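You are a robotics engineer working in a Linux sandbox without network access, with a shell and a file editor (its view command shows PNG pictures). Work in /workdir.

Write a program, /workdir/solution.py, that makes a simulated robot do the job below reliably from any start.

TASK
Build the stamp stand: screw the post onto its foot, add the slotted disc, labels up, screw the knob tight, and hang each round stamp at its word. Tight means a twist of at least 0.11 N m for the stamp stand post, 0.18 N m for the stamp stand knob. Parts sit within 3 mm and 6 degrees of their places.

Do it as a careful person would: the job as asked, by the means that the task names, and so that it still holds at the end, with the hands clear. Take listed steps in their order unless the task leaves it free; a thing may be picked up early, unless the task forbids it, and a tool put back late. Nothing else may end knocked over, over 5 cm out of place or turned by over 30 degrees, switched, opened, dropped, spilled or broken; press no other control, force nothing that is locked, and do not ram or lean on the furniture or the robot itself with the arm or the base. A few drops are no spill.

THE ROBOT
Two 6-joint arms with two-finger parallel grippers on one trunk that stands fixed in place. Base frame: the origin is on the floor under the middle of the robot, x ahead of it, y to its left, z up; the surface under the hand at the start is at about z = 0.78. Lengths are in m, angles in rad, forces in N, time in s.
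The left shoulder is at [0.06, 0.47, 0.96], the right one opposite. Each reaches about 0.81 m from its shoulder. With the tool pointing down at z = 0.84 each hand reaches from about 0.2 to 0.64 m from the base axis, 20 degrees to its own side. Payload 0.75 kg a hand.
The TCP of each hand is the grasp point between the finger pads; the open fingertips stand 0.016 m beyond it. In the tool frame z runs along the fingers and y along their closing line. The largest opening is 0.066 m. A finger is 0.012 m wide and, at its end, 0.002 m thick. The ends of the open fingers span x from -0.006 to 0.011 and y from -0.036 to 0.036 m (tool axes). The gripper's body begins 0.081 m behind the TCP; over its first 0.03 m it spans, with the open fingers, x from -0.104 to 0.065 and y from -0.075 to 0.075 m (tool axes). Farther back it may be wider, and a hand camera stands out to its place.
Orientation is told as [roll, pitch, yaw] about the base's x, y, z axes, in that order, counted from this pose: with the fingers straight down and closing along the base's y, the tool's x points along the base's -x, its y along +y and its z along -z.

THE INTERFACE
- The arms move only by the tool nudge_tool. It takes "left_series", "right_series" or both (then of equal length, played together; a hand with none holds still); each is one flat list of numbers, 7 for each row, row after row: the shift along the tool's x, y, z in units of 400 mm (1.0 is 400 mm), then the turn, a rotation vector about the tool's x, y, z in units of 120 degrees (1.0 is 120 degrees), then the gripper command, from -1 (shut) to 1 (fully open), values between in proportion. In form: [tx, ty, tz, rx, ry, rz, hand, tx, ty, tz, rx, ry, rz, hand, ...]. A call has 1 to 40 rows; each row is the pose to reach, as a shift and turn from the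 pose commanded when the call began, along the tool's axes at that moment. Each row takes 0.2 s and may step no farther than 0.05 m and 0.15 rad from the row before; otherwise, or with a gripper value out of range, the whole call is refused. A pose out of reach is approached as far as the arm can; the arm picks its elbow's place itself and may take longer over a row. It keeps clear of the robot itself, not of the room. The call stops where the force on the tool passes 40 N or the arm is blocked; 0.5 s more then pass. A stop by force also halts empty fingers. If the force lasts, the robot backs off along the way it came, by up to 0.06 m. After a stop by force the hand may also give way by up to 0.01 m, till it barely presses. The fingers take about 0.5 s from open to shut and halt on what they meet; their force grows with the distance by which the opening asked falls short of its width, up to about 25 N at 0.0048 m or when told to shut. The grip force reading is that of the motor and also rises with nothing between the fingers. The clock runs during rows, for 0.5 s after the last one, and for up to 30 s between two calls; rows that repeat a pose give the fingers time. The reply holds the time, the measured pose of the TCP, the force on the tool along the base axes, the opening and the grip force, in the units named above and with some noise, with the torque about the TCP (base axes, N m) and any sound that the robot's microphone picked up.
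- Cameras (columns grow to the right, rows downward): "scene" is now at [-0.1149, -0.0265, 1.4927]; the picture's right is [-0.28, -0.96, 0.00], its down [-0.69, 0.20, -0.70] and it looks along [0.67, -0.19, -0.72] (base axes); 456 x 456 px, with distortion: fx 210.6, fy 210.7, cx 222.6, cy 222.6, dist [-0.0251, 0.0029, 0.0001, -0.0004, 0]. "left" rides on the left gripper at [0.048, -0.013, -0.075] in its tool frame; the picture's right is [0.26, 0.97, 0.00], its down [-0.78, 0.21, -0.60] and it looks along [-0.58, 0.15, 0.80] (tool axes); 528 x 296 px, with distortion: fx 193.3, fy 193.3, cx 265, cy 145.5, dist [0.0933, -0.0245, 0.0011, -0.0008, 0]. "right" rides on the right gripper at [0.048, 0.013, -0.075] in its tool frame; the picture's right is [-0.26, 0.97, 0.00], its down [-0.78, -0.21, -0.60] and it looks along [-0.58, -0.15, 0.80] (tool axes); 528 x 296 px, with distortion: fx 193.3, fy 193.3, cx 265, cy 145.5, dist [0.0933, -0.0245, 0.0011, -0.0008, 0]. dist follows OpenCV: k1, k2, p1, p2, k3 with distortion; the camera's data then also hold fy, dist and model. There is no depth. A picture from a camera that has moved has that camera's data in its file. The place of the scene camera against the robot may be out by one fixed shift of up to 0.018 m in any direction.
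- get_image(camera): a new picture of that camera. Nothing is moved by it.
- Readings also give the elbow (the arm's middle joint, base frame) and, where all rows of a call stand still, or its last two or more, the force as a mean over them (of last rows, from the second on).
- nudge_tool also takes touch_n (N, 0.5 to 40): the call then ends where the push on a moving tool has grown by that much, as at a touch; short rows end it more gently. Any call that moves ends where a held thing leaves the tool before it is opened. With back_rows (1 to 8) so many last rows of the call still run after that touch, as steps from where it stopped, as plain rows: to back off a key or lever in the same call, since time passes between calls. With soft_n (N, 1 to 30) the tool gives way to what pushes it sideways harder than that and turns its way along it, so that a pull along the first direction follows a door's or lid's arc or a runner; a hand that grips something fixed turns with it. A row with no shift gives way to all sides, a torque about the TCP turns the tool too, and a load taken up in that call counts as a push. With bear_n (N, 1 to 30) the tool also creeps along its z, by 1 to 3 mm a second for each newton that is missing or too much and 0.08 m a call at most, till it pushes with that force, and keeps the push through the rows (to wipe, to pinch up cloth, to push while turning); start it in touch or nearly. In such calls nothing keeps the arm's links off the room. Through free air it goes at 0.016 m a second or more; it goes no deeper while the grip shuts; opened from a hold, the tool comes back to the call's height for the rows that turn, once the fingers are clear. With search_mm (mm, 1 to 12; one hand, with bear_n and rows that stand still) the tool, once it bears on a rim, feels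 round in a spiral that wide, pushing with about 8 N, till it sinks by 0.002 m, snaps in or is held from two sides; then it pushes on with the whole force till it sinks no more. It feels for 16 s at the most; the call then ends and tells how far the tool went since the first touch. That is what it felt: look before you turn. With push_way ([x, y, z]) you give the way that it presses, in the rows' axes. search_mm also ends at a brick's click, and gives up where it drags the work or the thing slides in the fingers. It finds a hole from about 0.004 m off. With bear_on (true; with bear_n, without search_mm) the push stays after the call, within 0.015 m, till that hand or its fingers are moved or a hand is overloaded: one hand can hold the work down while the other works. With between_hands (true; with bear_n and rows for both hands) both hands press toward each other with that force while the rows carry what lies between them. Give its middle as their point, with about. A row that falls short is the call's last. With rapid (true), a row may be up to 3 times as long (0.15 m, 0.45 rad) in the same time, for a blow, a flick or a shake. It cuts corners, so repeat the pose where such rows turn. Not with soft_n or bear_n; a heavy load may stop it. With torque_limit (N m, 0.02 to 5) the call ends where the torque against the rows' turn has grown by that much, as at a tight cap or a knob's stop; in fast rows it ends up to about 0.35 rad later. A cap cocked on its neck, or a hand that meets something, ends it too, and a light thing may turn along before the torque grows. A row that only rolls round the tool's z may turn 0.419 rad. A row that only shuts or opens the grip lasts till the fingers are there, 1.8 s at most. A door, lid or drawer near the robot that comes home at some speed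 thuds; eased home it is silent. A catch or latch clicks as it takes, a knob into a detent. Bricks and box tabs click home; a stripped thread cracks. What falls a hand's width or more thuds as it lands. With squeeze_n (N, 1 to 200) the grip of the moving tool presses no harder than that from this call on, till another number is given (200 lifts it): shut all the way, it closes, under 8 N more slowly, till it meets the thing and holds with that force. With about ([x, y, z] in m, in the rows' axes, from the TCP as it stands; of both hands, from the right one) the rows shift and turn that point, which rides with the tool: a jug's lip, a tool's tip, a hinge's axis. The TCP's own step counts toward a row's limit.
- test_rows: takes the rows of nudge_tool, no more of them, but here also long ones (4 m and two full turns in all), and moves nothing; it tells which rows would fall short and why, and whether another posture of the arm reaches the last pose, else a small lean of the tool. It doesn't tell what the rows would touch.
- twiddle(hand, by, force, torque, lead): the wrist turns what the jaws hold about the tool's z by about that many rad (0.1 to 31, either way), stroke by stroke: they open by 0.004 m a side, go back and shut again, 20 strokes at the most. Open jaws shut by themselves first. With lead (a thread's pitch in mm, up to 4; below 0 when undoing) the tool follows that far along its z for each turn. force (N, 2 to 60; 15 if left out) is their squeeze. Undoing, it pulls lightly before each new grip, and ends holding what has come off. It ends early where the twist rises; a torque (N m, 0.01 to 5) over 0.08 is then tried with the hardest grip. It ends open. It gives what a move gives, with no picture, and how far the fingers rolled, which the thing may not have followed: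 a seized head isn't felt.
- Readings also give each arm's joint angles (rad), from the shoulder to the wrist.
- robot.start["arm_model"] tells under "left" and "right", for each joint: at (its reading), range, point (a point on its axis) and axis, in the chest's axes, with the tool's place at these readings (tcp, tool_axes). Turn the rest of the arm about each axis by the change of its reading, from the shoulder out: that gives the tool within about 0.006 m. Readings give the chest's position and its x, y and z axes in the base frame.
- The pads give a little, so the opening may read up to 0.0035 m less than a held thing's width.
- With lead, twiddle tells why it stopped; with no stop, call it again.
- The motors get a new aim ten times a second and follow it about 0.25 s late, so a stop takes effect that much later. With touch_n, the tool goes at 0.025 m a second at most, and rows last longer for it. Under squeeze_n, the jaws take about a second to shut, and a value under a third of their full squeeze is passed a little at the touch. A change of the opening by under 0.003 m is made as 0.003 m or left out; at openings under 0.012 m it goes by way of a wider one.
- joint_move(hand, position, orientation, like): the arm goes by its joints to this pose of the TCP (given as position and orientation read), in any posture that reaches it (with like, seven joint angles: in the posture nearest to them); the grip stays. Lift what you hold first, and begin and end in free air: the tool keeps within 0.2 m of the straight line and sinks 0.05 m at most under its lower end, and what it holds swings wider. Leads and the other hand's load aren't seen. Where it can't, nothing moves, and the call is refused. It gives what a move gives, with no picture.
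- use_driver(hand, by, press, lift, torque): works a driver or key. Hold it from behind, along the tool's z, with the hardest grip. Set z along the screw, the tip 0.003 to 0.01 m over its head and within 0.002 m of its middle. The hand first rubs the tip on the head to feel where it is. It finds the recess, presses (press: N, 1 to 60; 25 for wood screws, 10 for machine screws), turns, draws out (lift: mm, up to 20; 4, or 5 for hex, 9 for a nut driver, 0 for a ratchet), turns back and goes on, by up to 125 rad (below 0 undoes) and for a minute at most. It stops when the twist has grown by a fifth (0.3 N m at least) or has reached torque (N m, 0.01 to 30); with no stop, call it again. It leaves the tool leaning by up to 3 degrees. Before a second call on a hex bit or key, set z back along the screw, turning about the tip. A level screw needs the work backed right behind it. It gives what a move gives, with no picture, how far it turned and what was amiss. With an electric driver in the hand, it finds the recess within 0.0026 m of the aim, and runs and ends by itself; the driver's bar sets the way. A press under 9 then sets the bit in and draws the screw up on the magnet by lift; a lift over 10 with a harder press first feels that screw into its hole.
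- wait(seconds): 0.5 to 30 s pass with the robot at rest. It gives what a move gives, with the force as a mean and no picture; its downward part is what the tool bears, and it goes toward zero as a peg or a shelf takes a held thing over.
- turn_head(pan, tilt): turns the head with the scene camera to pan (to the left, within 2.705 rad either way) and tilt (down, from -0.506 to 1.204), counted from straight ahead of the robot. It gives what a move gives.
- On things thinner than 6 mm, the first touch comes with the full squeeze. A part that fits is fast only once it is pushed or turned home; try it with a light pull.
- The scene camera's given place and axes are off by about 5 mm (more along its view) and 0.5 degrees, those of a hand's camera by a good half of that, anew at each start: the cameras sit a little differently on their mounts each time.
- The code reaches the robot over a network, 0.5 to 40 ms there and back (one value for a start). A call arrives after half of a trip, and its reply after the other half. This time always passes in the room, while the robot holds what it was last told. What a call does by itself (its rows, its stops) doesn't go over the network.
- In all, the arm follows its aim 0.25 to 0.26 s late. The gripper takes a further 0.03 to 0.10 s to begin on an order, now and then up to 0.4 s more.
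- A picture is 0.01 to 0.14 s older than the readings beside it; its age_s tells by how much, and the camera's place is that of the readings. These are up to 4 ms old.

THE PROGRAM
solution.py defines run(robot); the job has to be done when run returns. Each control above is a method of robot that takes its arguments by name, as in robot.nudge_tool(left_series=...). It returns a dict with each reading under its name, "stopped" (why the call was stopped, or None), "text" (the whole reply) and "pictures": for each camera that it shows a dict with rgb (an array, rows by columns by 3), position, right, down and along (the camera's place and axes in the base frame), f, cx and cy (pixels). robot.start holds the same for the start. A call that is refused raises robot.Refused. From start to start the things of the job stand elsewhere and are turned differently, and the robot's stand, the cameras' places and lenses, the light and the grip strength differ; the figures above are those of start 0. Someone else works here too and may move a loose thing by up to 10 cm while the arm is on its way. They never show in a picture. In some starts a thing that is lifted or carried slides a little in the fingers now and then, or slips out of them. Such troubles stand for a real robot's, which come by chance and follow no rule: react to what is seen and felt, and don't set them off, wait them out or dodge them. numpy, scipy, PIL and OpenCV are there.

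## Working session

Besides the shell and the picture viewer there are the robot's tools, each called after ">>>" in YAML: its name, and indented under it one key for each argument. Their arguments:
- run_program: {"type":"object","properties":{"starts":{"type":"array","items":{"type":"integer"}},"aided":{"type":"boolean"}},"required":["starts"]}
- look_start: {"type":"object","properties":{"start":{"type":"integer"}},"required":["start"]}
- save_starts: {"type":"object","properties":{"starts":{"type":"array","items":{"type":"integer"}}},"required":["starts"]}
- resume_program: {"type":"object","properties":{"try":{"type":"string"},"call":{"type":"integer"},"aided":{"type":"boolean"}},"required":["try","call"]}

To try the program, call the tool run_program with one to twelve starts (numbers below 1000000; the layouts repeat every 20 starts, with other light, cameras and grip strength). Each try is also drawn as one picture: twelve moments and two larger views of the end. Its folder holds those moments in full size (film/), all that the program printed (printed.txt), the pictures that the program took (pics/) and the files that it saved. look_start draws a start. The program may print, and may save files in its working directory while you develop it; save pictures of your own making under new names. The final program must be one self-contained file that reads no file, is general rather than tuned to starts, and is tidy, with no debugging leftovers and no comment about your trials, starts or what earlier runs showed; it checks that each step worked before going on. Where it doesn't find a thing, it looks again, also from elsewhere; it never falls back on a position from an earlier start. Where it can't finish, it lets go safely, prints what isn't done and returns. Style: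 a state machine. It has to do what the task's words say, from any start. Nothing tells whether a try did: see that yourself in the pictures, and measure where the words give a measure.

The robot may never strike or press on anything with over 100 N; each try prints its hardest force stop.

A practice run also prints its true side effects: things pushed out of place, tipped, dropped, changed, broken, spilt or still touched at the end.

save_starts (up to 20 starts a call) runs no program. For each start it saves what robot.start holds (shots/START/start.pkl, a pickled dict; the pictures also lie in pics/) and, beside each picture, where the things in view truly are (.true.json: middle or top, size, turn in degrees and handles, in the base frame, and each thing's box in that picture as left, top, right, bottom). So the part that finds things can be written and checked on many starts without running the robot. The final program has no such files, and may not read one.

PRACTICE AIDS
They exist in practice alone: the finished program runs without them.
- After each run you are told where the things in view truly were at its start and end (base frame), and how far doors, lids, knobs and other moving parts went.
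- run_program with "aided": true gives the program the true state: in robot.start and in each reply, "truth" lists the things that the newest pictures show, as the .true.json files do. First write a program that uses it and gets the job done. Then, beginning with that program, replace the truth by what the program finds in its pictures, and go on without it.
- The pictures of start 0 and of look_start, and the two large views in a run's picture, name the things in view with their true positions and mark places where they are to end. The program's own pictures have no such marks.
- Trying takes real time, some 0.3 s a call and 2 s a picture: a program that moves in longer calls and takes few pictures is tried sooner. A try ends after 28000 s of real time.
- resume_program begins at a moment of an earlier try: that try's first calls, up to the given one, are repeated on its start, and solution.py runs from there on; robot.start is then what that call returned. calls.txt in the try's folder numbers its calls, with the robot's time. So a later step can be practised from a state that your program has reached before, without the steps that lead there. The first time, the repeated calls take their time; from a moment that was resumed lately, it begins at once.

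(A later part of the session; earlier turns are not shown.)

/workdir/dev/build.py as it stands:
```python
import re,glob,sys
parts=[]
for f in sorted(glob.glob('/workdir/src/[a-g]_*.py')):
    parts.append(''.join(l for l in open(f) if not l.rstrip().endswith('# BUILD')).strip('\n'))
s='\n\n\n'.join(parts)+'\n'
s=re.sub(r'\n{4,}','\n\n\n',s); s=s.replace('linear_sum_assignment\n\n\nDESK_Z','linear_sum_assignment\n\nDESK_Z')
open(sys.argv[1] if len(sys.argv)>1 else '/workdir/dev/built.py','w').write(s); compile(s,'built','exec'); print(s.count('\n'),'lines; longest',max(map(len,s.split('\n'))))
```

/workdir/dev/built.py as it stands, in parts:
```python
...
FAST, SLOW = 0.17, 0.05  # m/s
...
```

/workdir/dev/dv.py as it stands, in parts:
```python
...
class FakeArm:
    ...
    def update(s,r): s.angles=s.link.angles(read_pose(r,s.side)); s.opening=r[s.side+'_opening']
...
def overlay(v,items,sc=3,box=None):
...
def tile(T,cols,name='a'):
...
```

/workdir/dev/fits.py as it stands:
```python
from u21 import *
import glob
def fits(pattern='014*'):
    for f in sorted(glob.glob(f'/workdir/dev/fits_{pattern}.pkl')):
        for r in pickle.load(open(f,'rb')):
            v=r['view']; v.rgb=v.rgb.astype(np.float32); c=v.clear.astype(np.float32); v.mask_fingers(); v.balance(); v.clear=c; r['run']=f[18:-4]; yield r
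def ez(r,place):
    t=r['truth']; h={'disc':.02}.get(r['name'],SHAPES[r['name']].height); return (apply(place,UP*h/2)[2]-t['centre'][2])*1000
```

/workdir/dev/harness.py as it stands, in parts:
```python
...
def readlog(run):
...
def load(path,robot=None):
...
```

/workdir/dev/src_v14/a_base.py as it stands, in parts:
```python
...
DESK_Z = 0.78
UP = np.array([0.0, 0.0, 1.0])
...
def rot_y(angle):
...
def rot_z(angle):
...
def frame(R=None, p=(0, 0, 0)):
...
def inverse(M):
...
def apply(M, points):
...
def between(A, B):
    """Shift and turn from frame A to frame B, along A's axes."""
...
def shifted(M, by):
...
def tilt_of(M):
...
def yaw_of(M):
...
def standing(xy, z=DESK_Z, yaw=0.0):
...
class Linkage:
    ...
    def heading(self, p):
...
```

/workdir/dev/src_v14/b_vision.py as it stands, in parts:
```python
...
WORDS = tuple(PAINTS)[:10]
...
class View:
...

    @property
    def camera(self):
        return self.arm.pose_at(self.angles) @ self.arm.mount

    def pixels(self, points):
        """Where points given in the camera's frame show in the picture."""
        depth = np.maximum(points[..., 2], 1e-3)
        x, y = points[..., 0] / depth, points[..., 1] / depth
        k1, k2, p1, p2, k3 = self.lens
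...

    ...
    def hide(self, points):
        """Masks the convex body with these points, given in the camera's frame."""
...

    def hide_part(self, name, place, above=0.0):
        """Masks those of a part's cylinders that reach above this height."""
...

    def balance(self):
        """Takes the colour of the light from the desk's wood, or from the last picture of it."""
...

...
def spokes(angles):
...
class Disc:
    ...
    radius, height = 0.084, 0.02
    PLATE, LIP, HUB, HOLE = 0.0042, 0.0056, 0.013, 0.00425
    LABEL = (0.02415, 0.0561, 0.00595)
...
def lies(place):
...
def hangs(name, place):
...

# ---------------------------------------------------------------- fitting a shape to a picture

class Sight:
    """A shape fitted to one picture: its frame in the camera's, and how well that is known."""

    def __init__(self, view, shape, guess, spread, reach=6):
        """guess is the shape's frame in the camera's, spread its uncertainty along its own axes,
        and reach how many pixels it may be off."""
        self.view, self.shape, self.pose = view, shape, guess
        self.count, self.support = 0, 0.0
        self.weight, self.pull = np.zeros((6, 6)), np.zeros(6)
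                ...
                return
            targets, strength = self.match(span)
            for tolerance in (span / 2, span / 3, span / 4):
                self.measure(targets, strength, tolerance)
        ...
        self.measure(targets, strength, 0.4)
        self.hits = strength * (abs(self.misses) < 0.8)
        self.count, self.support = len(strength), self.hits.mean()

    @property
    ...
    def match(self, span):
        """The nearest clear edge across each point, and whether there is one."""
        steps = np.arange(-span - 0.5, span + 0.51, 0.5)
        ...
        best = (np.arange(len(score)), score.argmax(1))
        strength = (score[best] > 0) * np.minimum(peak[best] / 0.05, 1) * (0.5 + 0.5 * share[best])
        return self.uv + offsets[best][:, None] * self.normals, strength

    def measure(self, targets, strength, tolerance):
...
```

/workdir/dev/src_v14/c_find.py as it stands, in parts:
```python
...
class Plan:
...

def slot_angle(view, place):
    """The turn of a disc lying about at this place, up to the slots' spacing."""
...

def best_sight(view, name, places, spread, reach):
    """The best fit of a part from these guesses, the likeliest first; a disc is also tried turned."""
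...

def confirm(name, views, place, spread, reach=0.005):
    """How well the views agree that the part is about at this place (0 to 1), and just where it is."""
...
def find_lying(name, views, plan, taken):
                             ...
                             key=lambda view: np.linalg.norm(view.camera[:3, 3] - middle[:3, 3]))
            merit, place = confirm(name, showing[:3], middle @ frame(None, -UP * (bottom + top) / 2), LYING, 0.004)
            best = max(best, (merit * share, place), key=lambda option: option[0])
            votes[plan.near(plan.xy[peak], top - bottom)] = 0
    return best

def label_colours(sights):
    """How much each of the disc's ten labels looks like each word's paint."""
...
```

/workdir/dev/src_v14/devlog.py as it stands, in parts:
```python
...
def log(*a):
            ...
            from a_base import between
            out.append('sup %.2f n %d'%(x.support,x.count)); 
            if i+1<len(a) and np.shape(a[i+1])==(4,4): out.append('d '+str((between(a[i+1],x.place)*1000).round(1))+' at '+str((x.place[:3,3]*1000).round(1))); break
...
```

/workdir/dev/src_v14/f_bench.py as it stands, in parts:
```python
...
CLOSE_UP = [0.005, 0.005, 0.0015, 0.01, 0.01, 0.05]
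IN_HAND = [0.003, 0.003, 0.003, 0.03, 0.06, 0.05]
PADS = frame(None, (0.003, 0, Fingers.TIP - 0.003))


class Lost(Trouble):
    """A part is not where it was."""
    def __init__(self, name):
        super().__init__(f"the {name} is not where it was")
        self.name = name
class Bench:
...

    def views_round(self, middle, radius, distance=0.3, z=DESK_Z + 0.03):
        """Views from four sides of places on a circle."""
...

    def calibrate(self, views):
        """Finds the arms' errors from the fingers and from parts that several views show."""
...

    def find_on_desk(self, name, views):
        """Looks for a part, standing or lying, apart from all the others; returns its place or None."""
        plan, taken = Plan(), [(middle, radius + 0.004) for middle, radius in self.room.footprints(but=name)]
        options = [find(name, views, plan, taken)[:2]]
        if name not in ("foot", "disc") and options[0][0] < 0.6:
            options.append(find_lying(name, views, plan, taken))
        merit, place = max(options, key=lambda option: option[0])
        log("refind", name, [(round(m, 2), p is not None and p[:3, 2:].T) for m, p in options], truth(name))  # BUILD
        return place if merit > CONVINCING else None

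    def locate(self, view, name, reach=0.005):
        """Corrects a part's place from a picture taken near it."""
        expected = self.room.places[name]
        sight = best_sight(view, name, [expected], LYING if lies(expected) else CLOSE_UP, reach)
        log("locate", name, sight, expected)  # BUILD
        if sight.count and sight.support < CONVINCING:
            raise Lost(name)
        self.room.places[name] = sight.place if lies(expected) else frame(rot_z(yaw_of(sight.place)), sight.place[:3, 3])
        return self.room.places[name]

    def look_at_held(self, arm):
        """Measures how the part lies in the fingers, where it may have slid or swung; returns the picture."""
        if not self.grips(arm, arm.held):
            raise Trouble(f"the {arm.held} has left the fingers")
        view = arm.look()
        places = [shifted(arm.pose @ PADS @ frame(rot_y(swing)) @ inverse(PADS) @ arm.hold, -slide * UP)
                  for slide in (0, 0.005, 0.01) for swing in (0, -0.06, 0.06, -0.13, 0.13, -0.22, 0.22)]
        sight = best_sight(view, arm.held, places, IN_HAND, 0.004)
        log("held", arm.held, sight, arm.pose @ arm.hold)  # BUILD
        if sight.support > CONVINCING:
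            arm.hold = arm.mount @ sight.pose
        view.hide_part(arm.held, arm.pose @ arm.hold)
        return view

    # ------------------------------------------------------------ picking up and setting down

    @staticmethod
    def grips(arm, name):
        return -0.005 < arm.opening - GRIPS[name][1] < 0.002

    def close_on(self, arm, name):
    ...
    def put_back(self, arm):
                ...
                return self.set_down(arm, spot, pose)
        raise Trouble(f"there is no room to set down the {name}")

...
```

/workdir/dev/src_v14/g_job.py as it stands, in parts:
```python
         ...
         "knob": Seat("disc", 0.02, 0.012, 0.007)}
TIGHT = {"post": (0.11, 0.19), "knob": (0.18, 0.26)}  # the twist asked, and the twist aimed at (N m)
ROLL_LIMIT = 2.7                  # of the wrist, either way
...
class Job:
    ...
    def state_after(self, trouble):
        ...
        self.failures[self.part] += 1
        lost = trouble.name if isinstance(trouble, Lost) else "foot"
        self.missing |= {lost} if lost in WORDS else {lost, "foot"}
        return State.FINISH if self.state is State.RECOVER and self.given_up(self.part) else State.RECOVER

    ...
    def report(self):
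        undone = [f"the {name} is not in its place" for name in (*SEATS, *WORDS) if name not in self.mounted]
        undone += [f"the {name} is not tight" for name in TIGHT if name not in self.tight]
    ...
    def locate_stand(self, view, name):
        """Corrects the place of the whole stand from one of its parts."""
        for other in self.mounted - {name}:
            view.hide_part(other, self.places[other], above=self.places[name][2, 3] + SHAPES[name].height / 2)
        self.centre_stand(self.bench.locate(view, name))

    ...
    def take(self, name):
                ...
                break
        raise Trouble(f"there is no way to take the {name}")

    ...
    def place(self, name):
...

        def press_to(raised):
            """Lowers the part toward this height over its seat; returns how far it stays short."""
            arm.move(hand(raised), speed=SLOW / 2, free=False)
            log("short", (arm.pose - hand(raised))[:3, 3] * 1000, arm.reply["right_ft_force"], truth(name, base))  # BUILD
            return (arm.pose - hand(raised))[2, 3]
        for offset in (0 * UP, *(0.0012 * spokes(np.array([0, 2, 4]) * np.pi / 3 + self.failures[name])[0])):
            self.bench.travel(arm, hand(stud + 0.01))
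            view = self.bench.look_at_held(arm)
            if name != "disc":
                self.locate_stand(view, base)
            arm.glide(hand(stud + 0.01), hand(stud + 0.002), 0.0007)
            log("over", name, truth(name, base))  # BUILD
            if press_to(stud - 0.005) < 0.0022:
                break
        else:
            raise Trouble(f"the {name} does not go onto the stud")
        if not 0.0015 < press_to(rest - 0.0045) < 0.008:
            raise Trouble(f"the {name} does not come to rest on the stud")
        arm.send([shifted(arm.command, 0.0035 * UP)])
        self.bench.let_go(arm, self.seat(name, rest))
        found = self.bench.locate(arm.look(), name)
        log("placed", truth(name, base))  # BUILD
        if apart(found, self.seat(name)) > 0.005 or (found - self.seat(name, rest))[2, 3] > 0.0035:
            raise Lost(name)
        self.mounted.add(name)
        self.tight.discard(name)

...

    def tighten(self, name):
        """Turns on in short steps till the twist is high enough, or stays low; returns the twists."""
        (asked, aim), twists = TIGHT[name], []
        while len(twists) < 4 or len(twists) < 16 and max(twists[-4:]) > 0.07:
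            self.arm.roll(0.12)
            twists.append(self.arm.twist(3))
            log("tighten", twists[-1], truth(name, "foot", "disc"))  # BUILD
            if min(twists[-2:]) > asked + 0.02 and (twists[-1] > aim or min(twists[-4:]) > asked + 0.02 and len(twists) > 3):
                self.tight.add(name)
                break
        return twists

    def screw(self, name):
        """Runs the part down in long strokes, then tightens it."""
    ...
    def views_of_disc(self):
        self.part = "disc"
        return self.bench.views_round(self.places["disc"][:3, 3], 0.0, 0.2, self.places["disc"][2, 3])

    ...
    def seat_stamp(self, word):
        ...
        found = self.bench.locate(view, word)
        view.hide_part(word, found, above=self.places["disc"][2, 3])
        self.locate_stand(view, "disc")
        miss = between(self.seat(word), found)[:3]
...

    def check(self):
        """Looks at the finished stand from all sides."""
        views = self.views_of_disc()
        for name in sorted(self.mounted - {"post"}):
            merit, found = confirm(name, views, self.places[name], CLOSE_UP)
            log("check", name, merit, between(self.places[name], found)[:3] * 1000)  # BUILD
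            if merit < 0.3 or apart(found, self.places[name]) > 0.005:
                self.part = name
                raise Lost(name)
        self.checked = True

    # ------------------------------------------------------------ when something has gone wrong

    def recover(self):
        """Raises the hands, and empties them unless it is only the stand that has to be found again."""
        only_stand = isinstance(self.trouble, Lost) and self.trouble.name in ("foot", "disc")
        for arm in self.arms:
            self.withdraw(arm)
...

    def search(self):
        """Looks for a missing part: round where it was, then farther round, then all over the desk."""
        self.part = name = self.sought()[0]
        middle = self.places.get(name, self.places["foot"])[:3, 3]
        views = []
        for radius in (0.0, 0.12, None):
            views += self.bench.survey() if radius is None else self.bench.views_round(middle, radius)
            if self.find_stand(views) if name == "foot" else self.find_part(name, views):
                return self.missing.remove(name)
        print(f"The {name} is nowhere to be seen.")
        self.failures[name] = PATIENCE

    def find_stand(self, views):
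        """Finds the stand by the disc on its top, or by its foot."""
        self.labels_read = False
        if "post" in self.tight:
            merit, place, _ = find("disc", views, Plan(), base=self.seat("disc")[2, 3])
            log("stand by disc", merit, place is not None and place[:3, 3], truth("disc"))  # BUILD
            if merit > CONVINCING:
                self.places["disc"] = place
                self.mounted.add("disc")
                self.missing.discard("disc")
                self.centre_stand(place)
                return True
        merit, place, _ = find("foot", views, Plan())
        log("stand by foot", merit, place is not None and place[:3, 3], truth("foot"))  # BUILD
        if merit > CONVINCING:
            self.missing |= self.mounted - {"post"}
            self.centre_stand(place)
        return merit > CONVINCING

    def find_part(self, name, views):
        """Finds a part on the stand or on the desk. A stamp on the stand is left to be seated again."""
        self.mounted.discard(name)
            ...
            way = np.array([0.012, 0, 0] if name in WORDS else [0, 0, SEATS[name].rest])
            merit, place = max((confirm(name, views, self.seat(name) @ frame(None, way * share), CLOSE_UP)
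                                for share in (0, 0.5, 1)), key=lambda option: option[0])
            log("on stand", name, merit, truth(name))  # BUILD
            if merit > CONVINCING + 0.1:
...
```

View /workdir/v/a.png

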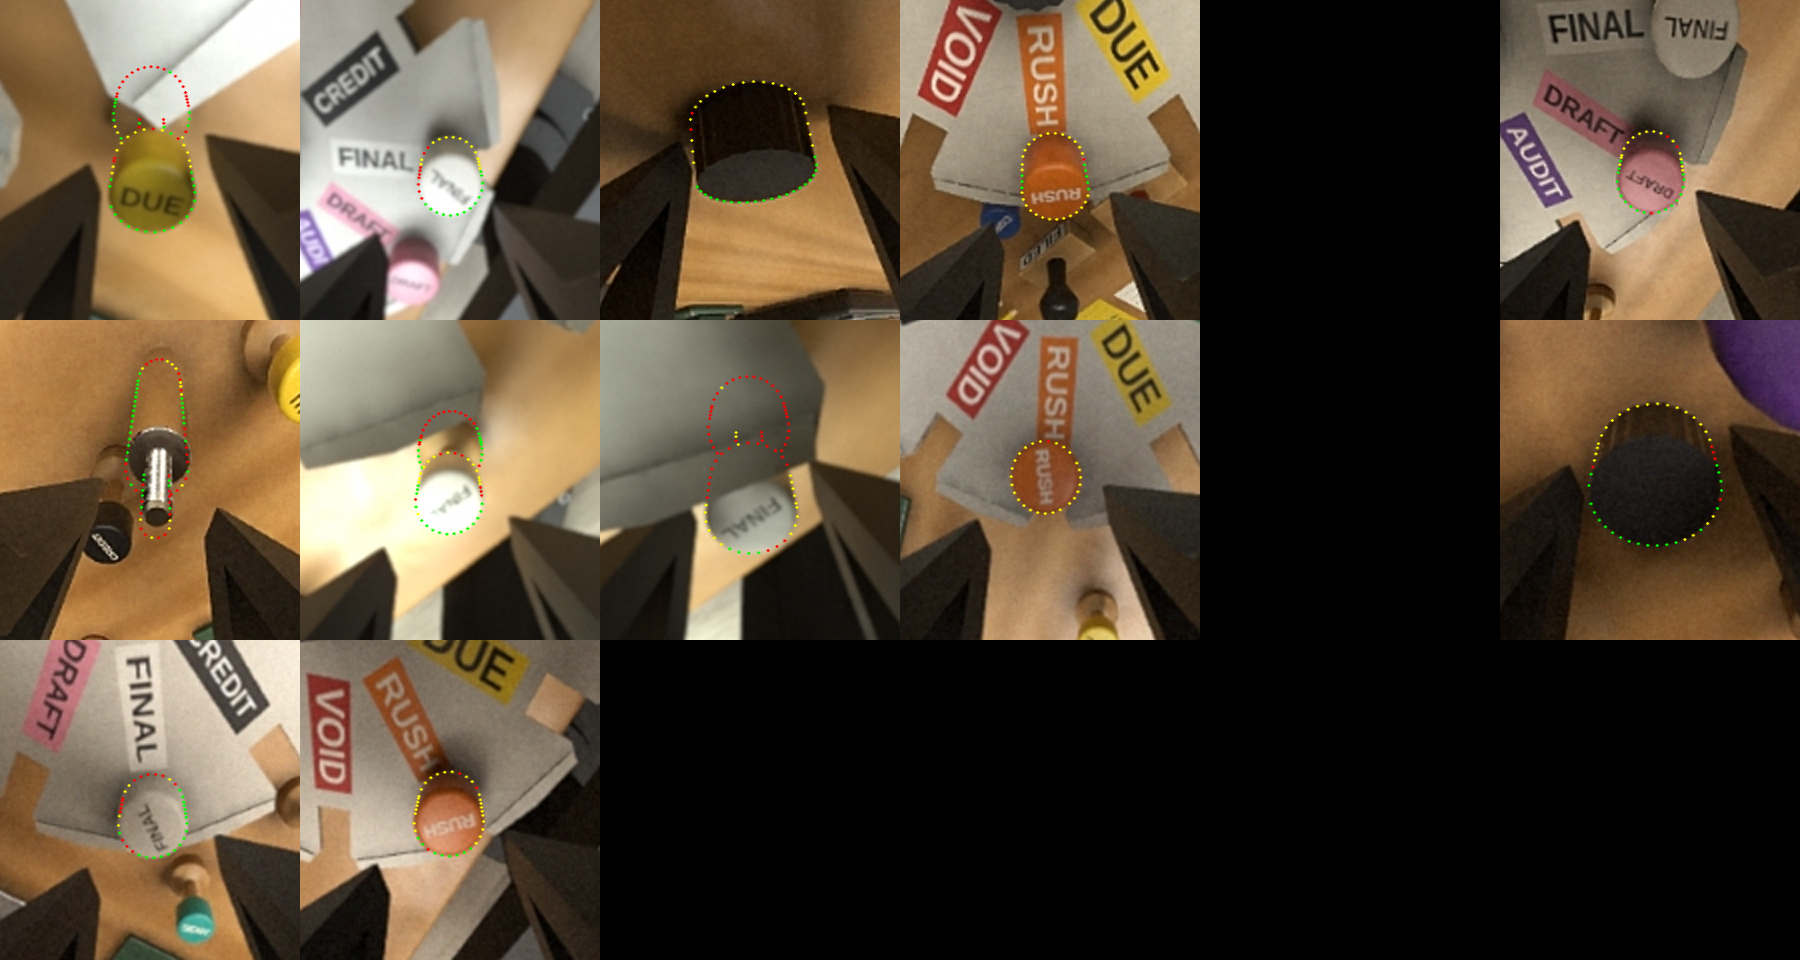

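```bash
cd /workdir/dev; cat > u28.py <<'E'
from fits import *
T=[]; rng=np.random.default_rng(0); P={}; A={}
def geo(s):
    if not s.count: return np.nan
    s.paints=np.full(len(s.paints),''); s.trace(); s.paints=np.full(len(s.paints),''); t,st=s.match(1.5); s.measure(t,st,.4); return (st*(abs(s.misses)<.8)).mean()
for r in fits():
    if r['held'] or r['run']=='014_start14': continue
    v,name,p=r['view'],r['name'],r['places'][0]; s=best_sight(v,name,r['places'],r['spread'],r['reach'])
    if name=='disc' and (s.support<.72 or s.count<45):
        print(r['run'][4:],r['n'],r['state'],name,round(s.support,2),s.count,(between(p,s.place)*1000).round(1))
        if len(T)<8: im=overlay(v,[s],2); im[cv2.resize(v.clear,None,fx=2,fy=2)<.5]//=2; T.append(im[:400,300:760])
    k=name if name not in WORDS else 'hung' if hangs(name,p) else 'stamp'
    P.setdefault(k,[]).append((s.support,geo(s)))
    if name!='disc':
        q=shifted(p,rng.uniform(.02,.04)*spokes(rng.uniform(0,7))[0]); s=best_sight(v,name,[q],r['spread'],r['reach'])
        if s.count: A.setdefault(k,[]).append((s.support,geo(s)))
for k in P: print(k,len(P[k]),'present',np.nanpercentile(P[k],[0,2,10,50],axis=0).T.round(2).tolist(),'absent',k in A and np.nanpercentile(A[k],[50,90,98,100],axis=0).T.round(2).tolist())
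tile(T,4)
E
rm -f ../v/a.png; python3 u28.py
```

```text
start15 287 HANG_STAMP disc 0.98 42 [ 1.1 -0.6  0.4 -3.5 -2.6  1.4]
start15 305 HANG_STAMP disc 1.0 33 [-0.3 -0.   0.2  1.6 -2.2  0.8]
start15 322 HANG_STAMP disc 0.95 39 [-0.1  0.6 -0.1  4.9  0.8  3.9]
start15 359 HANG_STAMP disc 1.0 38 [-0.5  0.3  0.2  0.3  1.5 -1.6]
start15 377 HANG_STAMP disc 0.9 33 [-0.5 -0.2 -0.4 -2.6  1.7  1. ]
start22 315 HANG_STAMP disc 0.98 43 [-1.2  0.9  0.3  4.   2.2  1.8]
start22 331 HANG_STAMP disc 1.0 26 [ 4.1 -2.9  0.8  0.1  0.5 -4.1]
start22 348 HANG_STAMP disc 1.0 31 [-0.4  2.4  0.5  0.8  0.   2.8]
start22 387 HANG_STAMP disc 0.48 36 [ 2.9  2.2  0.8  0.6 -0.2  1.7]
start22 423 HANG_STAMP disc 0.96 34 [1.8 1.1 2.2 1.5 3.8 1.9]
start22 441 HANG_STAMP disc 0.64 81 [ 0.1 -2.2 -1.2  0.4  0.8  1.6]
start22 449 HANG_STAMP disc 0.59 78 [ 0.2  0.8 -0.4  2.2  0.6  6.5]
start22 457 HANG_STAMP disc 0.98 42 [ 0.4 -4.2  1.2  2.  -0.3 -6.5]
start22 465 HANG_STAMP disc 1.0 43 [-0.4 -0.4 -0.3  0.3  1.8  1.9]
start25 340 HANG_STAMP disc 0.64 36 [ 0.9  0.1 -0.1 -0.8 -3.6  2.3]
start25 360 HANG_STAMP disc 0.89 36 [-0.2 -0.1  0.3  1.  -2.1 -0.7]
start25 379 HANG_STAMP disc 0.94 27 [ 0.3  0.2  0.6  1.5 -1.9  0.9]
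start25 399 HANG_STAMP disc 0.97 30 [-0.   0.5  0.1 -6.8 -4.2  1.1]
start25 517 HANG_STAMP disc 1.0 44 [-0.2 -0.1  0.2  1.8 -0.1 16.8]
start31 290 HANG_STAMP disc 0.99 29 [ 0.4 -1.3  0.2  1.2  4.5  0.9]
start31 306 HANG_STAMP disc 1.0 21 [ 0.4 -0.1  0.4  0.2 -0.  -2.5]
start31 322 HANG_STAMP disc 0.51 31 [-0.6  0.1 -0.4 -0.1 -1.  -1.3]
start31 329 HANG_STAMP disc 0.59 58 [-0.2  0.3  0.   0.1 -0.2  2.8]
start31 337 HANG_STAMP disc 1.0 28 [-0.   0.3  0.5  2.8  0.4  0.4]
start31 368 HANG_STAMP disc 0.69 52 [ 0.3 -0.7 -0.4  1.1  1.8 -0.8]
start31 384 HANG_STAMP disc 1.0 26 [-0.4  0.2  0.   1.5  0.5  0.1]
start31 420 HANG_STAMP disc 0.66 73 [-0.   0.  -0.7  6.3 -0.9 -1.7]
start31 435 HANG_STAMP disc 0.92 27 [-0.3  0.1  1.   3.4  1.5  2.5]
start31 443 HANG_STAMP disc 0.93 43 [ 0.3  0.2  0.1  1.2  2.  -0.6]
start6 327 HANG_STAMP disc 0.99 32 [ 0.4 -0.6  0.4  2.9 -0.5  1.1]
start6 343 HANG_STAMP disc 0.85 38 [ 0.2  0.4 -0.6 -1.4  2.4 -0.8]
start6 376 HANG_STAMP disc 0.97 32 [ 0.   0.7 -0.  -1.5  3.6  1.1]
start6 407 HANG_STAMP disc 1.0 31 [-0.7  0.1  1.1 -4.6 -2.8 -1.3]
start6 446 HANG_STAMP disc 0.86 44 [-0.9  0.1 -0.1 -0.6  3.6 -1.9]
start6 482 HANG_STAMP disc 1.0 44 [-0.5 -0.6  0.2  1.2  3.4 -1.4]
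post 64 present [[0.49, 0.62, 0.75, 0.83], [0.52, 0.69, 0.79, 0.88]] absent [[0.28, 0.4, 0.49, 0.5], [0.3, 0.43, 0.5, 0.51]]
foot 10 present [[0.88, 0.88, 0.9, 0.92], [0.89, 0.9, 0.92, 0.95]] absent [[0.19, 0.26, 0.27, 0.27], [0.21, 0.31, 0.31, 0.31]]
disc 149 present [[0.48, 0.59, 0.82, 0.95], [0.83, 0.89, 0.92, 0.99]] absent False
knob 73 present [[0.53, 0.57, 0.68, 0.84], [0.78, 0.84, 0.89, 0.94]] absent [[0.23, 0.35, 0.37, 0.39], [0.33, 0.45, 0.53, 0.74]]
stamp 111 present [[0.16, 0.51, 0.64, 0.74], [0.27, 0.64, 0.78, 0.87]] absent [[0.23, 0.33, 0.38, 0.54], [0.27, 0.39, 0.47, 0.54]]
hung 53 present [[0.48, 0.48, 0.54, 0.78], [0.61, 0.73, 0.79, 0.91]] absent [[0.24, 0.37, 0.45, 0.5], [0.39, 0.58, 0.92, 1.0]]
```

View /workdir/v/a.png

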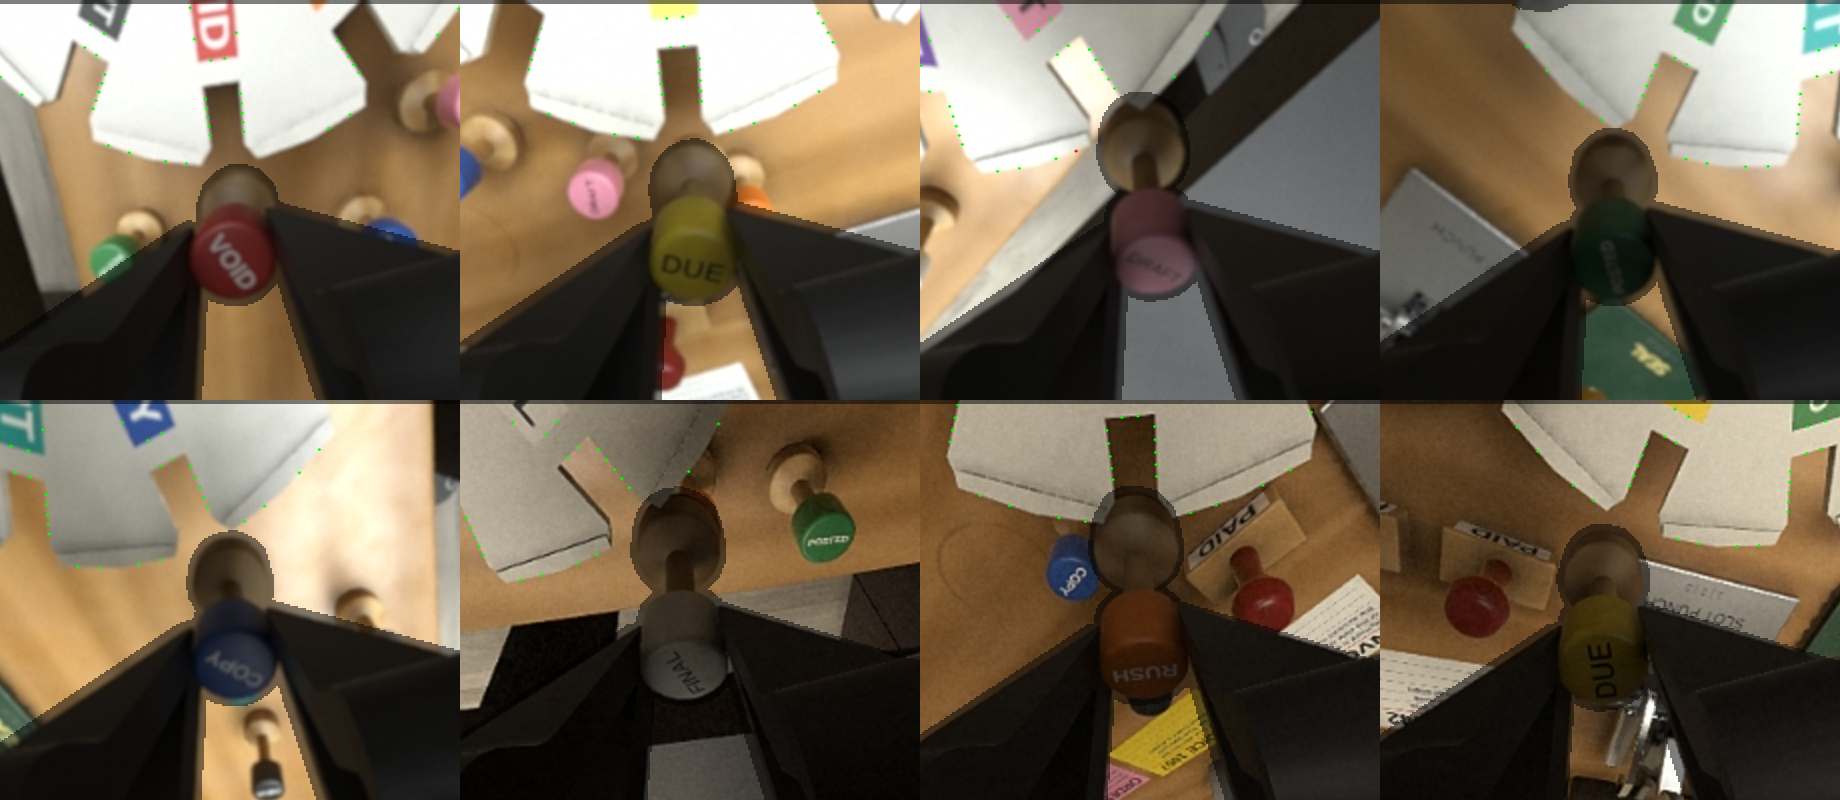

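```bash
cd /workdir; cat > dev/ed1.py <<'E'
import re
def sub(f,a,b,n=1):
    s=open('/workdir/src/'+f).read(); assert s.count(a)==n,(f,a,s.count(a)); open('/workdir/src/'+f,'w').write(s.replace(a,b))
def cut(f,a,b,new):
    s=open('/workdir/src/'+f).read(); i=s.index(a); j=s.index(b,i) if b else len(s); open('/workdir/src/'+f,'w').write(s[:i]+new+s[j:])
E
cat > dev/e1.py <<'E'
from ed1 import *
# ---- vision
sub('b_vision.py','PLATE, LIP, HUB, HOLE = 0.0042, 0.0056, 0.013, 0.00425','PLATE, LIP, HUB = 0.0042, 0.0056, 0.013')
cut('b_vision.py','    def hide_part(','    def balance(','''    def without(self, parts, above=0.0):
        """A copy in which those cylinders of these parts (name: place) are masked that reach above this height."""
        view, to_camera = copy.copy(self), inverse(self.camera)
        view.clear = self.clear.copy()
        for name, place in parts.items():
            for points in hoops(name):
                seen = apply(to_camera @ place, points)
                if apply(place, points)[:, 2].max() > above and seen[:, 2].min() > 0.005:
                    view.hide(seen)
        return view

''')
sub('b_vision.py','''    """A shape fitted to one picture: its frame in the camera's, and how well that is known."""
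''','''    """A shape fitted to one picture: its frame in the camera's, and how well that is known.

    outline is the share of its edges that the picture bears out; support also asks for their paint."""
''')
sub('b_vision.py','self.count, self.support = 0, 0.0','self.count, self.outline, self.support = 0, 0.0, 0.0')
sub('b_vision.py','''            targets, strength = self.match(span)
''','''            targets, clearness, painted = self.match(span)
            strength = clearness * (1 + painted) / 2
''')
sub('b_vision.py','''        self.hits = strength * (abs(self.misses) < 0.8)
        self.count, self.support = len(strength), self.hits.mean()
''','''        hits = abs(self.misses) < 0.8
        self.hits = strength * hits  # BUILD
        self.count, self.outline, self.support = len(hits), np.mean(clearness * hits), np.mean(strength * hits)
''')
sub('b_vision.py','"""The nearest clear edge across each point, and whether there is one."""','"""The nearest edge across each point, how clear it is, and how well its paint suits."""')
sub('b_vision.py','''        strength = (score[best] > 0) * np.minimum(peak[best] / 0.05, 1) * (0.5 + 0.5 * share[best])
        return self.uv + offsets[best][:, None] * self.normals, strength
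''','''        clearness = (score[best] > 0) * np.minimum(peak[best] / 0.05, 1)
        return self.uv + offsets[best][:, None] * self.normals, clearness, share[best]
''')
sub('b_vision.py','''    @property
    def place(self):
        return self.view.camera @ self.pose
''','''    @property
    def place(self):
        return self.view.camera @ self.pose

    @property
    def convincing(self):
        return self.outline + self.support > 0.95
''')
sub('b_vision.py','''# ---------------------------------------------------------------- fitting a shape''','''def top_of(name, place):
    return apply(place, np.vstack(hoops(name)))[:, 2].max()


# ---------------------------------------------------------------- fitting a shape''')
# ---- find
cut('c_find.py','def best_sight(','def confirm(','''def best_sight(view, name, places, spread, reach, best=None):
    """The best fit of a part from these guesses, the likeliest first; a disc is also tried turned."""
    turns = np.array([0, 1, -1, 2, -2, 3, -3, 4, -4, 5]) * np.pi / 50 if name == "disc" else [0]
    for place, turn in itertools.product(places, turns):
        if best and best.outline > 0.92:
            break
        sight = sight_of(view, name, place @ frame(rot_z(turn)), spread, reach)
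        if not best or sight.outline > best.outline + 0.06 and sight.count > 0.7 * best.count:
            best = sight
    return best


''')
sub('c_find.py','''            merit, place = confirm(name, showing[:3], middle @ frame(None, -UP * (bottom + top) / 2), LYING, 0.004)
            best = max(best, (merit * share, place), key=lambda option: option[0])
''','''            for along in (top + bottom) / 2 + (top - bottom) * np.array([0, -0.1, 0.1]):
                merit, place = confirm(name, showing[:3], middle @ frame(None, -along * UP), LYING, 0.004)
                best = likeliest(best, (merit * share, place))
''')
sub('c_find.py','''def slot_angle(''','''def likeliest(*options):
    return max(options, key=lambda option: option[0])


def slot_angle(''')
sub('c_find.py','''def label_colours(''','''def find_loose(name, views, plan, taken):
    """The best place for a part that stands or lies on the desk: its merit and its place."""
    best = find(name, views, plan, taken)[:2]
    return best if best[0] > 0.6 or name == "disc" else likeliest(best, find_lying(name, views, plan, taken))


def label_colours(''')
# ---- bench
sub('f_bench.py','''IN_HAND = [0.003, 0.003, 0.003, 0.03, 0.06, 0.05]
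''','''HELD = [0.001, 0.001, 0.001, 0.015, 0.03, 0.05]     # the spreads of a part that has stayed put in the fingers
SLIPPED = [0.003, 0.003, 0.003, 0.03, 0.06, 0.05]
''')
sub('f_bench.py','''f"the {name} is not where it was"''','''f"{called(name)} is not where it was"''')
sub('f_bench.py','''class Lost(''','''def called(name):
    return f"the {name} stamp" if name in WORDS else f"the {name}"


class Lost(''')
sub('f_bench.py','''f"the {arm.held} has left the fingers"''','''f"{called(arm.held)} has left the fingers"''')
sub('f_bench.py','''f"there is no room to set down the {name}"''','''f"there is no room to set down {called(name)}"''')
cut('f_bench.py','    def find_on_desk(','    # ------------------------------------------------------------ picking','''    def find_on_desk(self, name, views):
        """Looks for a part apart from all the others, and again from near by if in doubt; returns its place or None."""
        taken = [(middle, radius + 0.004) for middle, radius in self.room.footprints(but=name)]
        plan = Plan(high=(self.room.back + 0.1, 0.42))
        for _ in range(2):
            merit, place = find_loose(name, views, plan, taken)
            log("refind", name, merit, place is not None and place[:3, 2:].T, truth(name))  # BUILD
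            if merit < CONVINCING / 2:
                break
            middle, radius = footprint(name, place)
            if merit < 0.6:
                near = Plan(middle - radius - 0.05, middle + radius + 0.05)
                merit, place = find_loose(name, self.views_round(middle, 0.0, 0.25), near, taken)
                log("closer", name, merit, place is not None and place[:3, 2:].T, truth(name))  # BUILD
            if merit > CONVINCING + 0.05:
                return place
            taken.append((middle, radius))
        return None

    def sight(self, view, name, reach=0.005):
        """Fits a part about at its place, leaving out what other parts may cover."""
        expected = self.room.places[name]
        others = {other: place for other, place in self.room.places.items() if other != name}
        offsets = [0 * UP] if name == "disc" else [0 * UP, *(0.6 * reach * spokes(np.arange(4) * np.pi / 2)[0])]
        return best_sight(view.without(others, above=top_of(name, expected) - 0.01), name,
                          [shifted(expected, offset) for offset in offsets], LYING if lies(expected) else CLOSE_UP, reach)

    def locate(self, view, name, reach=0.005):
        """Corrects a part's place from a picture taken near it."""
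        sight = self.sight(view, name, reach)
        log("locate", name, sight, self.room.places[name])  # BUILD
        if sight.count and not sight.convincing:
            raise Lost(name)
        place = sight.place
        self.room.places[name] = place if lies(place) else standing(place[:2, 3], place[2, 3], yaw_of(place))
        return self.room.places[name]

    def look_at_held(self, arm):
        """Measures how the part lies in the fingers, where it may have slid or swung; returns the picture."""
        if not self.grips(arm, arm.held):
            raise Trouble(f"{called(arm.held)} has left the fingers")
        view = arm.look()
        places = [shifted(arm.pose @ PADS @ frame(rot_y(swing)) @ inverse(PADS) @ arm.hold, -slide * UP)
                  for slide in (0, 0.005, 0.01) for swing in (0, -0.06, 0.06, -0.13, 0.13, -0.22, 0.22)]
        sight = best_sight(view, arm.held, places, SLIPPED, 0.004, sight_of(view, arm.held, places[0], HELD, 0.001))
        log("held", arm.held, sight, arm.pose @ arm.hold)  # BUILD
        if sight.convincing:
            arm.hold = arm.mount @ sight.pose
        return view.without({arm.held: arm.pose @ arm.hold})

''')
# ---- job
sub('g_job.py','''        lost = trouble.name if isinstance(trouble, Lost) else "foot"
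        self.missing |= {lost} if lost in WORDS else {lost, "foot"}
''','''        lost = trouble.name if isinstance(trouble, Lost) else None
        self.missing |= {lost} if lost in WORDS else {lost or self.part, "foot"}
''')
sub('g_job.py','f"the {name} is not in its place"','f"{called(name)} is not in its place"')
sub('g_job.py','f"there is no way to take the {name}"','f"there is no way to take {called(name)}"')
sub('g_job.py','''        for other in self.mounted - {name}:
            view.hide_part(other, self.places[other], above=self.places[name][2, 3] + SHAPES[name].height / 2)
''','')
cut('g_job.py','        def press_to(raised):','        arm.send([shifted(arm.command, 0.0035 * UP)])','''        def press_to(raised):
            """Lowers the part toward this height over its seat; returns how far it stays short."""
            arm.move(hand(raised), speed=SLOW / 2, free=False)
            log("short", (arm.pose - hand(raised))[:3, 3] * 1000, arm.reply["right_ft_force"], truth(name, base))  # BUILD
            return (arm.pose - hand(raised))[2, 3]

        def goes_on():
            """Whether the part passes the stud's tip and comes to rest where it should, by feel and by sight."""
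            if press_to(stud - 0.005) > 0.0022 or not 0.0015 < press_to(rest - 0.0045) < 0.0068:
                return False
            self.bench.look_at_held(arm)
            miss = between(self.seat(name, rest), arm.pose @ arm.hold)
            log("rests", miss * 1000)  # BUILD
            return np.linalg.norm(miss[:3]) < 0.004 and tilt_of(arm.pose @ arm.hold) < 0.08
        for offset in (0 * UP, *(0.0012 * spokes(np.array([0, 2, 4]) * np.pi / 3 + self.failures[name])[0])):
            self.bench.travel(arm, hand(stud + 0.01))
            view = self.bench.look_at_held(arm)
            if name != "disc":
                self.locate_stand(view, base)
            arm.glide(hand(stud + 0.01), hand(stud + 0.002), 0.0007)
            log("over", name, truth(name, base))  # BUILD
            if goes_on():
                break
        else:
            raise Trouble(f"the {name} does not go onto the stud")
''')
cut('g_job.py','    def tighten(','    def screw(','''    def tighten(self, name):
        """Turns on in short steps till the twist is ample, or enough and no longer rising; returns the twists."""
        (asked, aim), twists = TIGHT[name], []
        while len(twists) < 4 or len(twists) < 16 and max(twists[-4:]) > 0.07:
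            self.arm.roll(0.12)
            twists.append(self.arm.twist(3))
            log("tighten", twists[-1], truth(name, "foot", "disc"))  # BUILD
            if sum(twists[-2:]) > 2 * aim or len(twists) >= 8 and np.mean(twists[-5:]) > asked + 0.02:
                self.tight.add(name)
                break
        return twists

''')
sub('g_job.py','TIGHT = {"post": (0.11, 0.19), "knob": (0.18, 0.26)}','TIGHT = {"post": (0.11, 0.18), "knob": (0.18, 0.25)}')
sub('g_job.py','''        view.hide_part(word, found, above=self.places["disc"][2, 3])
''','')
cut('g_job.py','    def check(self):','    # ------------------------------------------------------------ when something','''    def check(self):
        """Looks at the finished stand from all sides."""
        misses = {name: [] for name in sorted(self.mounted - {"post", "disc"})}
        for view in self.views_of_disc():
            self.locate_stand(view, "disc")
            for name, seen in misses.items():
                sight = self.bench.sight(view, name, 0.003)
                if sight.convincing and sight.shown > 0.6:
                    seen.append(between(self.places[name], sight.place)[:3])
        for name, seen in misses.items():
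            log("check", name, len(seen), seen and np.median(seen, axis=0) * 1000)  # BUILD
            if not seen or np.linalg.norm(np.median(seen, axis=0)) > 0.0027:
                self.part = name
                raise Lost(name)
        self.checked = True

''')
cut('g_job.py','    def search(self):','    def find_part(','''    def search(self):
        """Looks for a missing part: round where it was, then farther round, then all over the desk."""
        self.part = name = self.sought()[0]
        last = self.places.get("disc" if name == "foot" and "disc" in self.mounted else name, self.places["foot"])
        views = []
        for radius in (0.0, 0.12, None):
            views += self.bench.survey() if radius is None else self.bench.views_round(last[:3, 3], radius, 0.28)
            if self.find_stand(views) if name == "foot" else self.find_part(name, views):
                return self.missing.remove(name)
        print(f"There is no sign of {called(name)}.")
        self.failures[name] = PATIENCE

    def find_stand(self, views):
        """Finds the stand by its topmost part that shows; parts that should be above that are then missing."""
        self.labels_read = False
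        heights = {"knob": self.places["knob"][2, 3] if "knob" in self.mounted else None,
                   "disc": self.seat("disc")[2, 3] if "post" in self.tight else None, "foot": DESK_Z}
        for name, height in heights.items():
            merit, place, _ = find(name, views, Plan(), base=height) if height else (0.0, None, [])
            log("stand by", name, merit, place is not None and place[:3, 3], truth(name))  # BUILD
            if merit > CONVINCING:
                break
        else:
            return False
        if name == "disc":
            self.places["disc"] = place
            self.mounted.add("disc")
        self.centre_stand(place)
        self.missing |= self.mounted & {"knob": set(), "disc": {"knob"}, "foot": set(SHAPES) - {"post"}}[name]
        self.missing -= {name, "disc"} if name != "foot" else set()
        return True

''')
sub('g_job.py','''            merit, place = max((confirm(name, views, self.seat(name) @ frame(None, way * share), CLOSE_UP)
                                for share in (0, 0.5, 1)), key=lambda option: option[0])
''','''            merit, place = likeliest(*(confirm(name, views, self.seat(name) @ frame(None, way * share), CLOSE_UP)
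                                       for share in (0, 0.5, 1)))
''')
cut('f_bench.py','    def views_round(','    def calibrate(','''    def views_round(self, middle, radius, distance):
        """Views from four sides of places on a circle, a little above this middle."""
        arm = self.left if middle[1] > 0 else self.right
        yaws = arm.linkage.heading(middle) + np.radians([-135, -45, 45, 135])
        outlooks = [(*(middle[:2] + radius * spokes(yaw)[0][:2]), np.degrees(yaw), -10) for yaw in yaws]
        return self.views(arm, outlooks, distance, middle[2] + 0.02)

''')
sub('f_bench.py','self.views_round(middle, 0.0, 0.25)','self.views_round(np.r_[middle, DESK_Z], 0.0, 0.27)')
sub('g_job.py','self.bench.views_round(self.places["disc"][:3, 3], 0.0, 0.2, self.places["disc"][2, 3])','self.bench.views_round(self.places["disc"][:3, 3], 0.0, 0.2)')
sub('devlog.py',"out.append('sup %.2f n %d'%(x.support,x.count))","out.append('sup %.2f/%.2f n %d'%(x.support,x.outline,x.count))")
E
cd dev; python3 e1.py; python3 build.py; python3 names.py; grep -n "hide_part" ../src/*.py
```

```text
2000 lines; longest 122
undefined set()
unused ['_']
unknown attrs set()
```

```bash
cd /workdir/dev; cat > e2.py <<'E'
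from ed1 import *
sub('b_vision.py','seen[:, 2].min() > 0.005','seen[:, 2].max() > 0.02')
cut('g_job.py','''        if name == "disc":
            self.places["disc"] = place''','    def find_part(','''        if name == "foot":
            self.missing |= self.mounted - {"post"}
        elif name == "disc":
            self.places["disc"] = place
            self.mounted.add("disc")
            self.missing = self.missing - {"disc"} | self.mounted & {"knob"}
        else:
            self.missing -= {"disc", "knob"}
        self.centre_stand(place)
        return True

''')
E
python3 e2.py; cat > replay2.py <<'E'
"replays each state of a run with the present sources, as far as the calls agree; writes dev/re_RUN.txt"
from harness import *
import devlog,g_job
class Done(BaseException): pass
class Fake:
    class Refused(Exception): pass
    def __init__(s,L): s.L={x[0]:x for x in L}; s.n=0; s.t=0; s.start=L[0][3]; s.truth={}
    def __getattr__(s,name):
        if name.startswith('_'): raise AttributeError(name)
        def call(**k):
            s.n+=1
            while name!='get_image' and s.n in s.L and s.L[s.n][1]!=name and s.L[s.n][1]!='get_image': s.n+=1
            if name!='get_image' and s.n in s.L and s.L[s.n][1]=='get_image': s.n-=1; return s.last
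            while name=='get_image' and s.n in s.L and s.L[s.n][1]!=name and s.n<s.end: s.n+=1; s.feed()
            if s.n not in s.L or s.n>s.end: raise Done(s.n)
            r=s.L[s.n][3]; s.t=r.get('time_s',s.t)
            if name!='get_image': s.last=r
            for t in r.get('truth') or []: s.truth[t['name']]=t
            return r
        return call
    def feed(s):
        for m in(s.n-1,s.n):
            r=s.L.get(m,[0,0,0,{}])[3]
            if 'left_position' in r:
                for a in s.job.arms: a.read(r)
only=sys.argv[1].split(',')
for run in sys.argv[2:]:
    R=Fake(readlog(run)); devlog.STATE.update(f=open(f're_{run}.txt','w'),robot=R)
    F=sorted(x for x in os.listdir(f'/workdir/runs/{run}') if x.startswith('state_'))
    for f in F:
        if only!=['all'] and f[11:-4] not in only: continue
        R.job=job=load(f'/workdir/runs/{run}/{f}',R); R.n=int(f.split('_')[1]); R.end=min([m for m in(int(x.split('_')[1]) for x in F) if m>R.n]+[10**6]); first=[1]
        def cp(j):
            if not first: raise Done()
            first.pop(); devlog.log('==',j.state.name)
        g_job.checkpoint=cp
        try: job.run()
        except Done: pass
E
time python3 replay2.py HANG_STAMP,CHECK,READ_LABELS 014_start6 014_start15 014_start22 014_start25 014_start31; grep -h "check" re_014*.txt | awk '{printf "%s %s %s %s %s %s| ", $4,$5,$6,$7,$8,$9; if (NR%4==0) print ""}'; grep TROUBLE re_014*
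```

```text
HANG_STAMP: the sent stamp is not where it was
audit 1 [-1. -0.05 0.31] | copy 3 [-0.58 0.58 0.26] | credit 2 [-0.66 0.47 -0.31] | draft 3 [ 0.66 -1.03 0.79]| 
due 3 [-0.72 -0.62 -0.1 ]| final 2 [-1.08 -1.03 0.35] | knob 4 [ 0.24 -0.04 -1.51]| posted 2 [-0.76 0.2 -0.11] | 
rush 1 [-1.04 0.12 -0.29] | sent 2 [-1.12 -0.46 0.35] | void 3 [-0.8 -0.93 -0.05] | audit 3 [-1.12 -0.14 0.47] | 
copy 1 [-0.92 0.02 0.47] | credit 3 [-0.43 0.8 0.35] | draft 3 [-0.96 -1.5 0.03] | due 3 [-1.51 -0.96 0.34] | 
final 1 [-1.28 -1.21 0.08] | knob 4 [-0.56 -0.07 -1.13] | posted 1 [-0.87 0.85 0.1 ]| rush 3 [-1.23 0.79 0.11] | 
sent 3 [-0.51 -0.22 0.55] | void 2 [ 0.23 -0.82 0.36]| audit 3 [-0.96 -0.28 0.46] | copy 2 [-0.91 0.38 0.43] | 
credit 3 [-0.35 0.66 0.25] | draft 3 [-1.02 -1.29 0.21] | due 3 [-1.43 0.35 0.11] | final 1 [-1.19 -1.51 0.11] | 
knob 4 [-0.58 -0.08 -1.18] | posted 1 [-1.06 0.91 0.27] | rush 3 [-1.27 0.6 0.1 ]| sent 3 [-0.41 0.42 0.29] | 
void 2 [ 0.12 -1. 0.35]| audit 1 [-0.88 -1.28 -0.23] | copy 3 [-1.07 -0.91 0.31] | credit 3 [-0.64 0.48 -0.42] | 
draft 3 [ 0.26 -0.04 0.06]| due 3 [-0.2 0.05 0.15] | final 2 [-1.01 1.03 0.56] | knob 4 [ 0.03 0.38 -1.28]| 
posted 2 [-0.3 0.26 0.19] | rush 1 [-0.8 -1.01 -0.19] | sent 3 [-0.92 -0.64 0.54] | void 3 [-0.12 -0.73 -0.12] | 
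audit 2 [-0.89 0.65 0.12] | copy 3 [-1.02 0.95 0.13] | credit 1 [-0.82 0.59 -0.13] | draft 2 [-0.44 -0.98 -0.37] | 
due 2 [-0.25 0.04 0.58] | final 3 [-0.64 -0.3 0.2 ]| knob 4 [-0.61 0.03 -1.18] | posted 3 [-1.03 -0.7 0.69] | 
rush 2 [-0.56 -0.12 0.41] | sent 1 [ 0.16 -0.9 -0.05]| void 3 [ 0.16 -0.71 0.58]| audit 2 [-0.82 0.95 0.03] | 
copy 2 [-0.89 0.14 0.16] | credit 3 [-0.88 1.15 0.25] | draft 3 [-1.01 -0.24 -0.15] | due 3 [-1.01 -1.24 -0.14] | 
final 1 [ 0.36 -0.15 -0.02]| knob 4 [-0.42 0.25 -1.1 ]| posted 1 [-0.79 -1.2 0.03] | rush 2 [-0.9 0.09 0.75] | 
sent 3 [-0.99 1.31 -0.2 ]| void 3 [-1. -1.04 0.51] | re_014_start25.txt:[355 585] TROUBLE the sent stamp is not where it was
real	0m35.765s
user	0m34.510s
sys	0m1.238s
```

```bash
cd /workdir/dev; grep -B4 TROUBLE re_014_start25.txt | cut -c1-170; grep "^\[35[3-7]" ../runs/014_start25/dev.txt | cut -c1-170; cat > cmp.py <<'E'
import re,sys,numpy as np
def rd(f):
    o={}
    for l in open(f):
        m=re.match(r'\[(\d+) \d+\] (locate|held) (\w+) sup ([\d./]+) n (\d+).* at \[(.*)\]',l)
        if m: o.setdefault(m.group(1,2,3),(m.group(4),int(m.group(5)),np.array(m.group(6).split(),float)))
    return o
for run in sys.argv[1:]:
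    a,b=rd(f'/workdir/runs/{run}/dev.txt'),rd(f're_{run}.txt')
    for k in b:
        if k in a and (np.linalg.norm(a[k][2]-b[k][2])>1.2 or sum(map(float,b[k][0].split('/')))<1.25): print(run[4:],*k,a[k][:2],b[k][:2],(b[k][2]-a[k][2]).round(1))
E
python3 cmp.py 014_start6 014_start15 014_start22 014_start25 014_start31
```

```text
[352 581] locate sent sup 0.74/0.75 n 64 d [ 1.3  0.8 -0.5  9.7 -8.8 -0. ] at [ 409.3 -112.5  779.5]
[354 584] locate sent sup 0.65/0.76 n 63 d [-0.7 -1.  -0.1 -0.2 -2.3  0. ] at [ 408.6 -113.4  779.3]
[354 584] grip sent [-0.07  0.26  1.05 -1.87  7.71  2.71] sent [408, -110, 814] y-177 t0
[355 585] opening 0.0322
[355 585] TROUBLE the sent stamp is not where it was
[354 584] locate sent sup 0.67 n 63 d [ 0.4 -0.5 -0.1  0.6 -3.2  0. ] at [ 408.6 -113.4  779.5]
[356 586] grip sent [-0.07  0.21  0.68 -1.88  1.2   1.8 ] sent [408, -110, 814] y-177 t0
start6 334 locate final ('0.53', 37) ('0.55/0.67', 37) [-0.1  0.   0. ]
start15 305 held due ('0.75', 47) ('0.25/0.41', 55) [ -16.8   -2.  -100.6]
start25 317 locate final ('0.16', 76) ('0.46/0.83', 18) [-1.2 -0.3 -0.4]
start25 352 locate sent ('0.65', 64) ('0.74/0.75', 64) [ 1.2  0.4 -0.1]
start31 290 held rush ('0.63', 19) ('0.62/0.95', 20) [ 0.   0.1 -1.6]
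```

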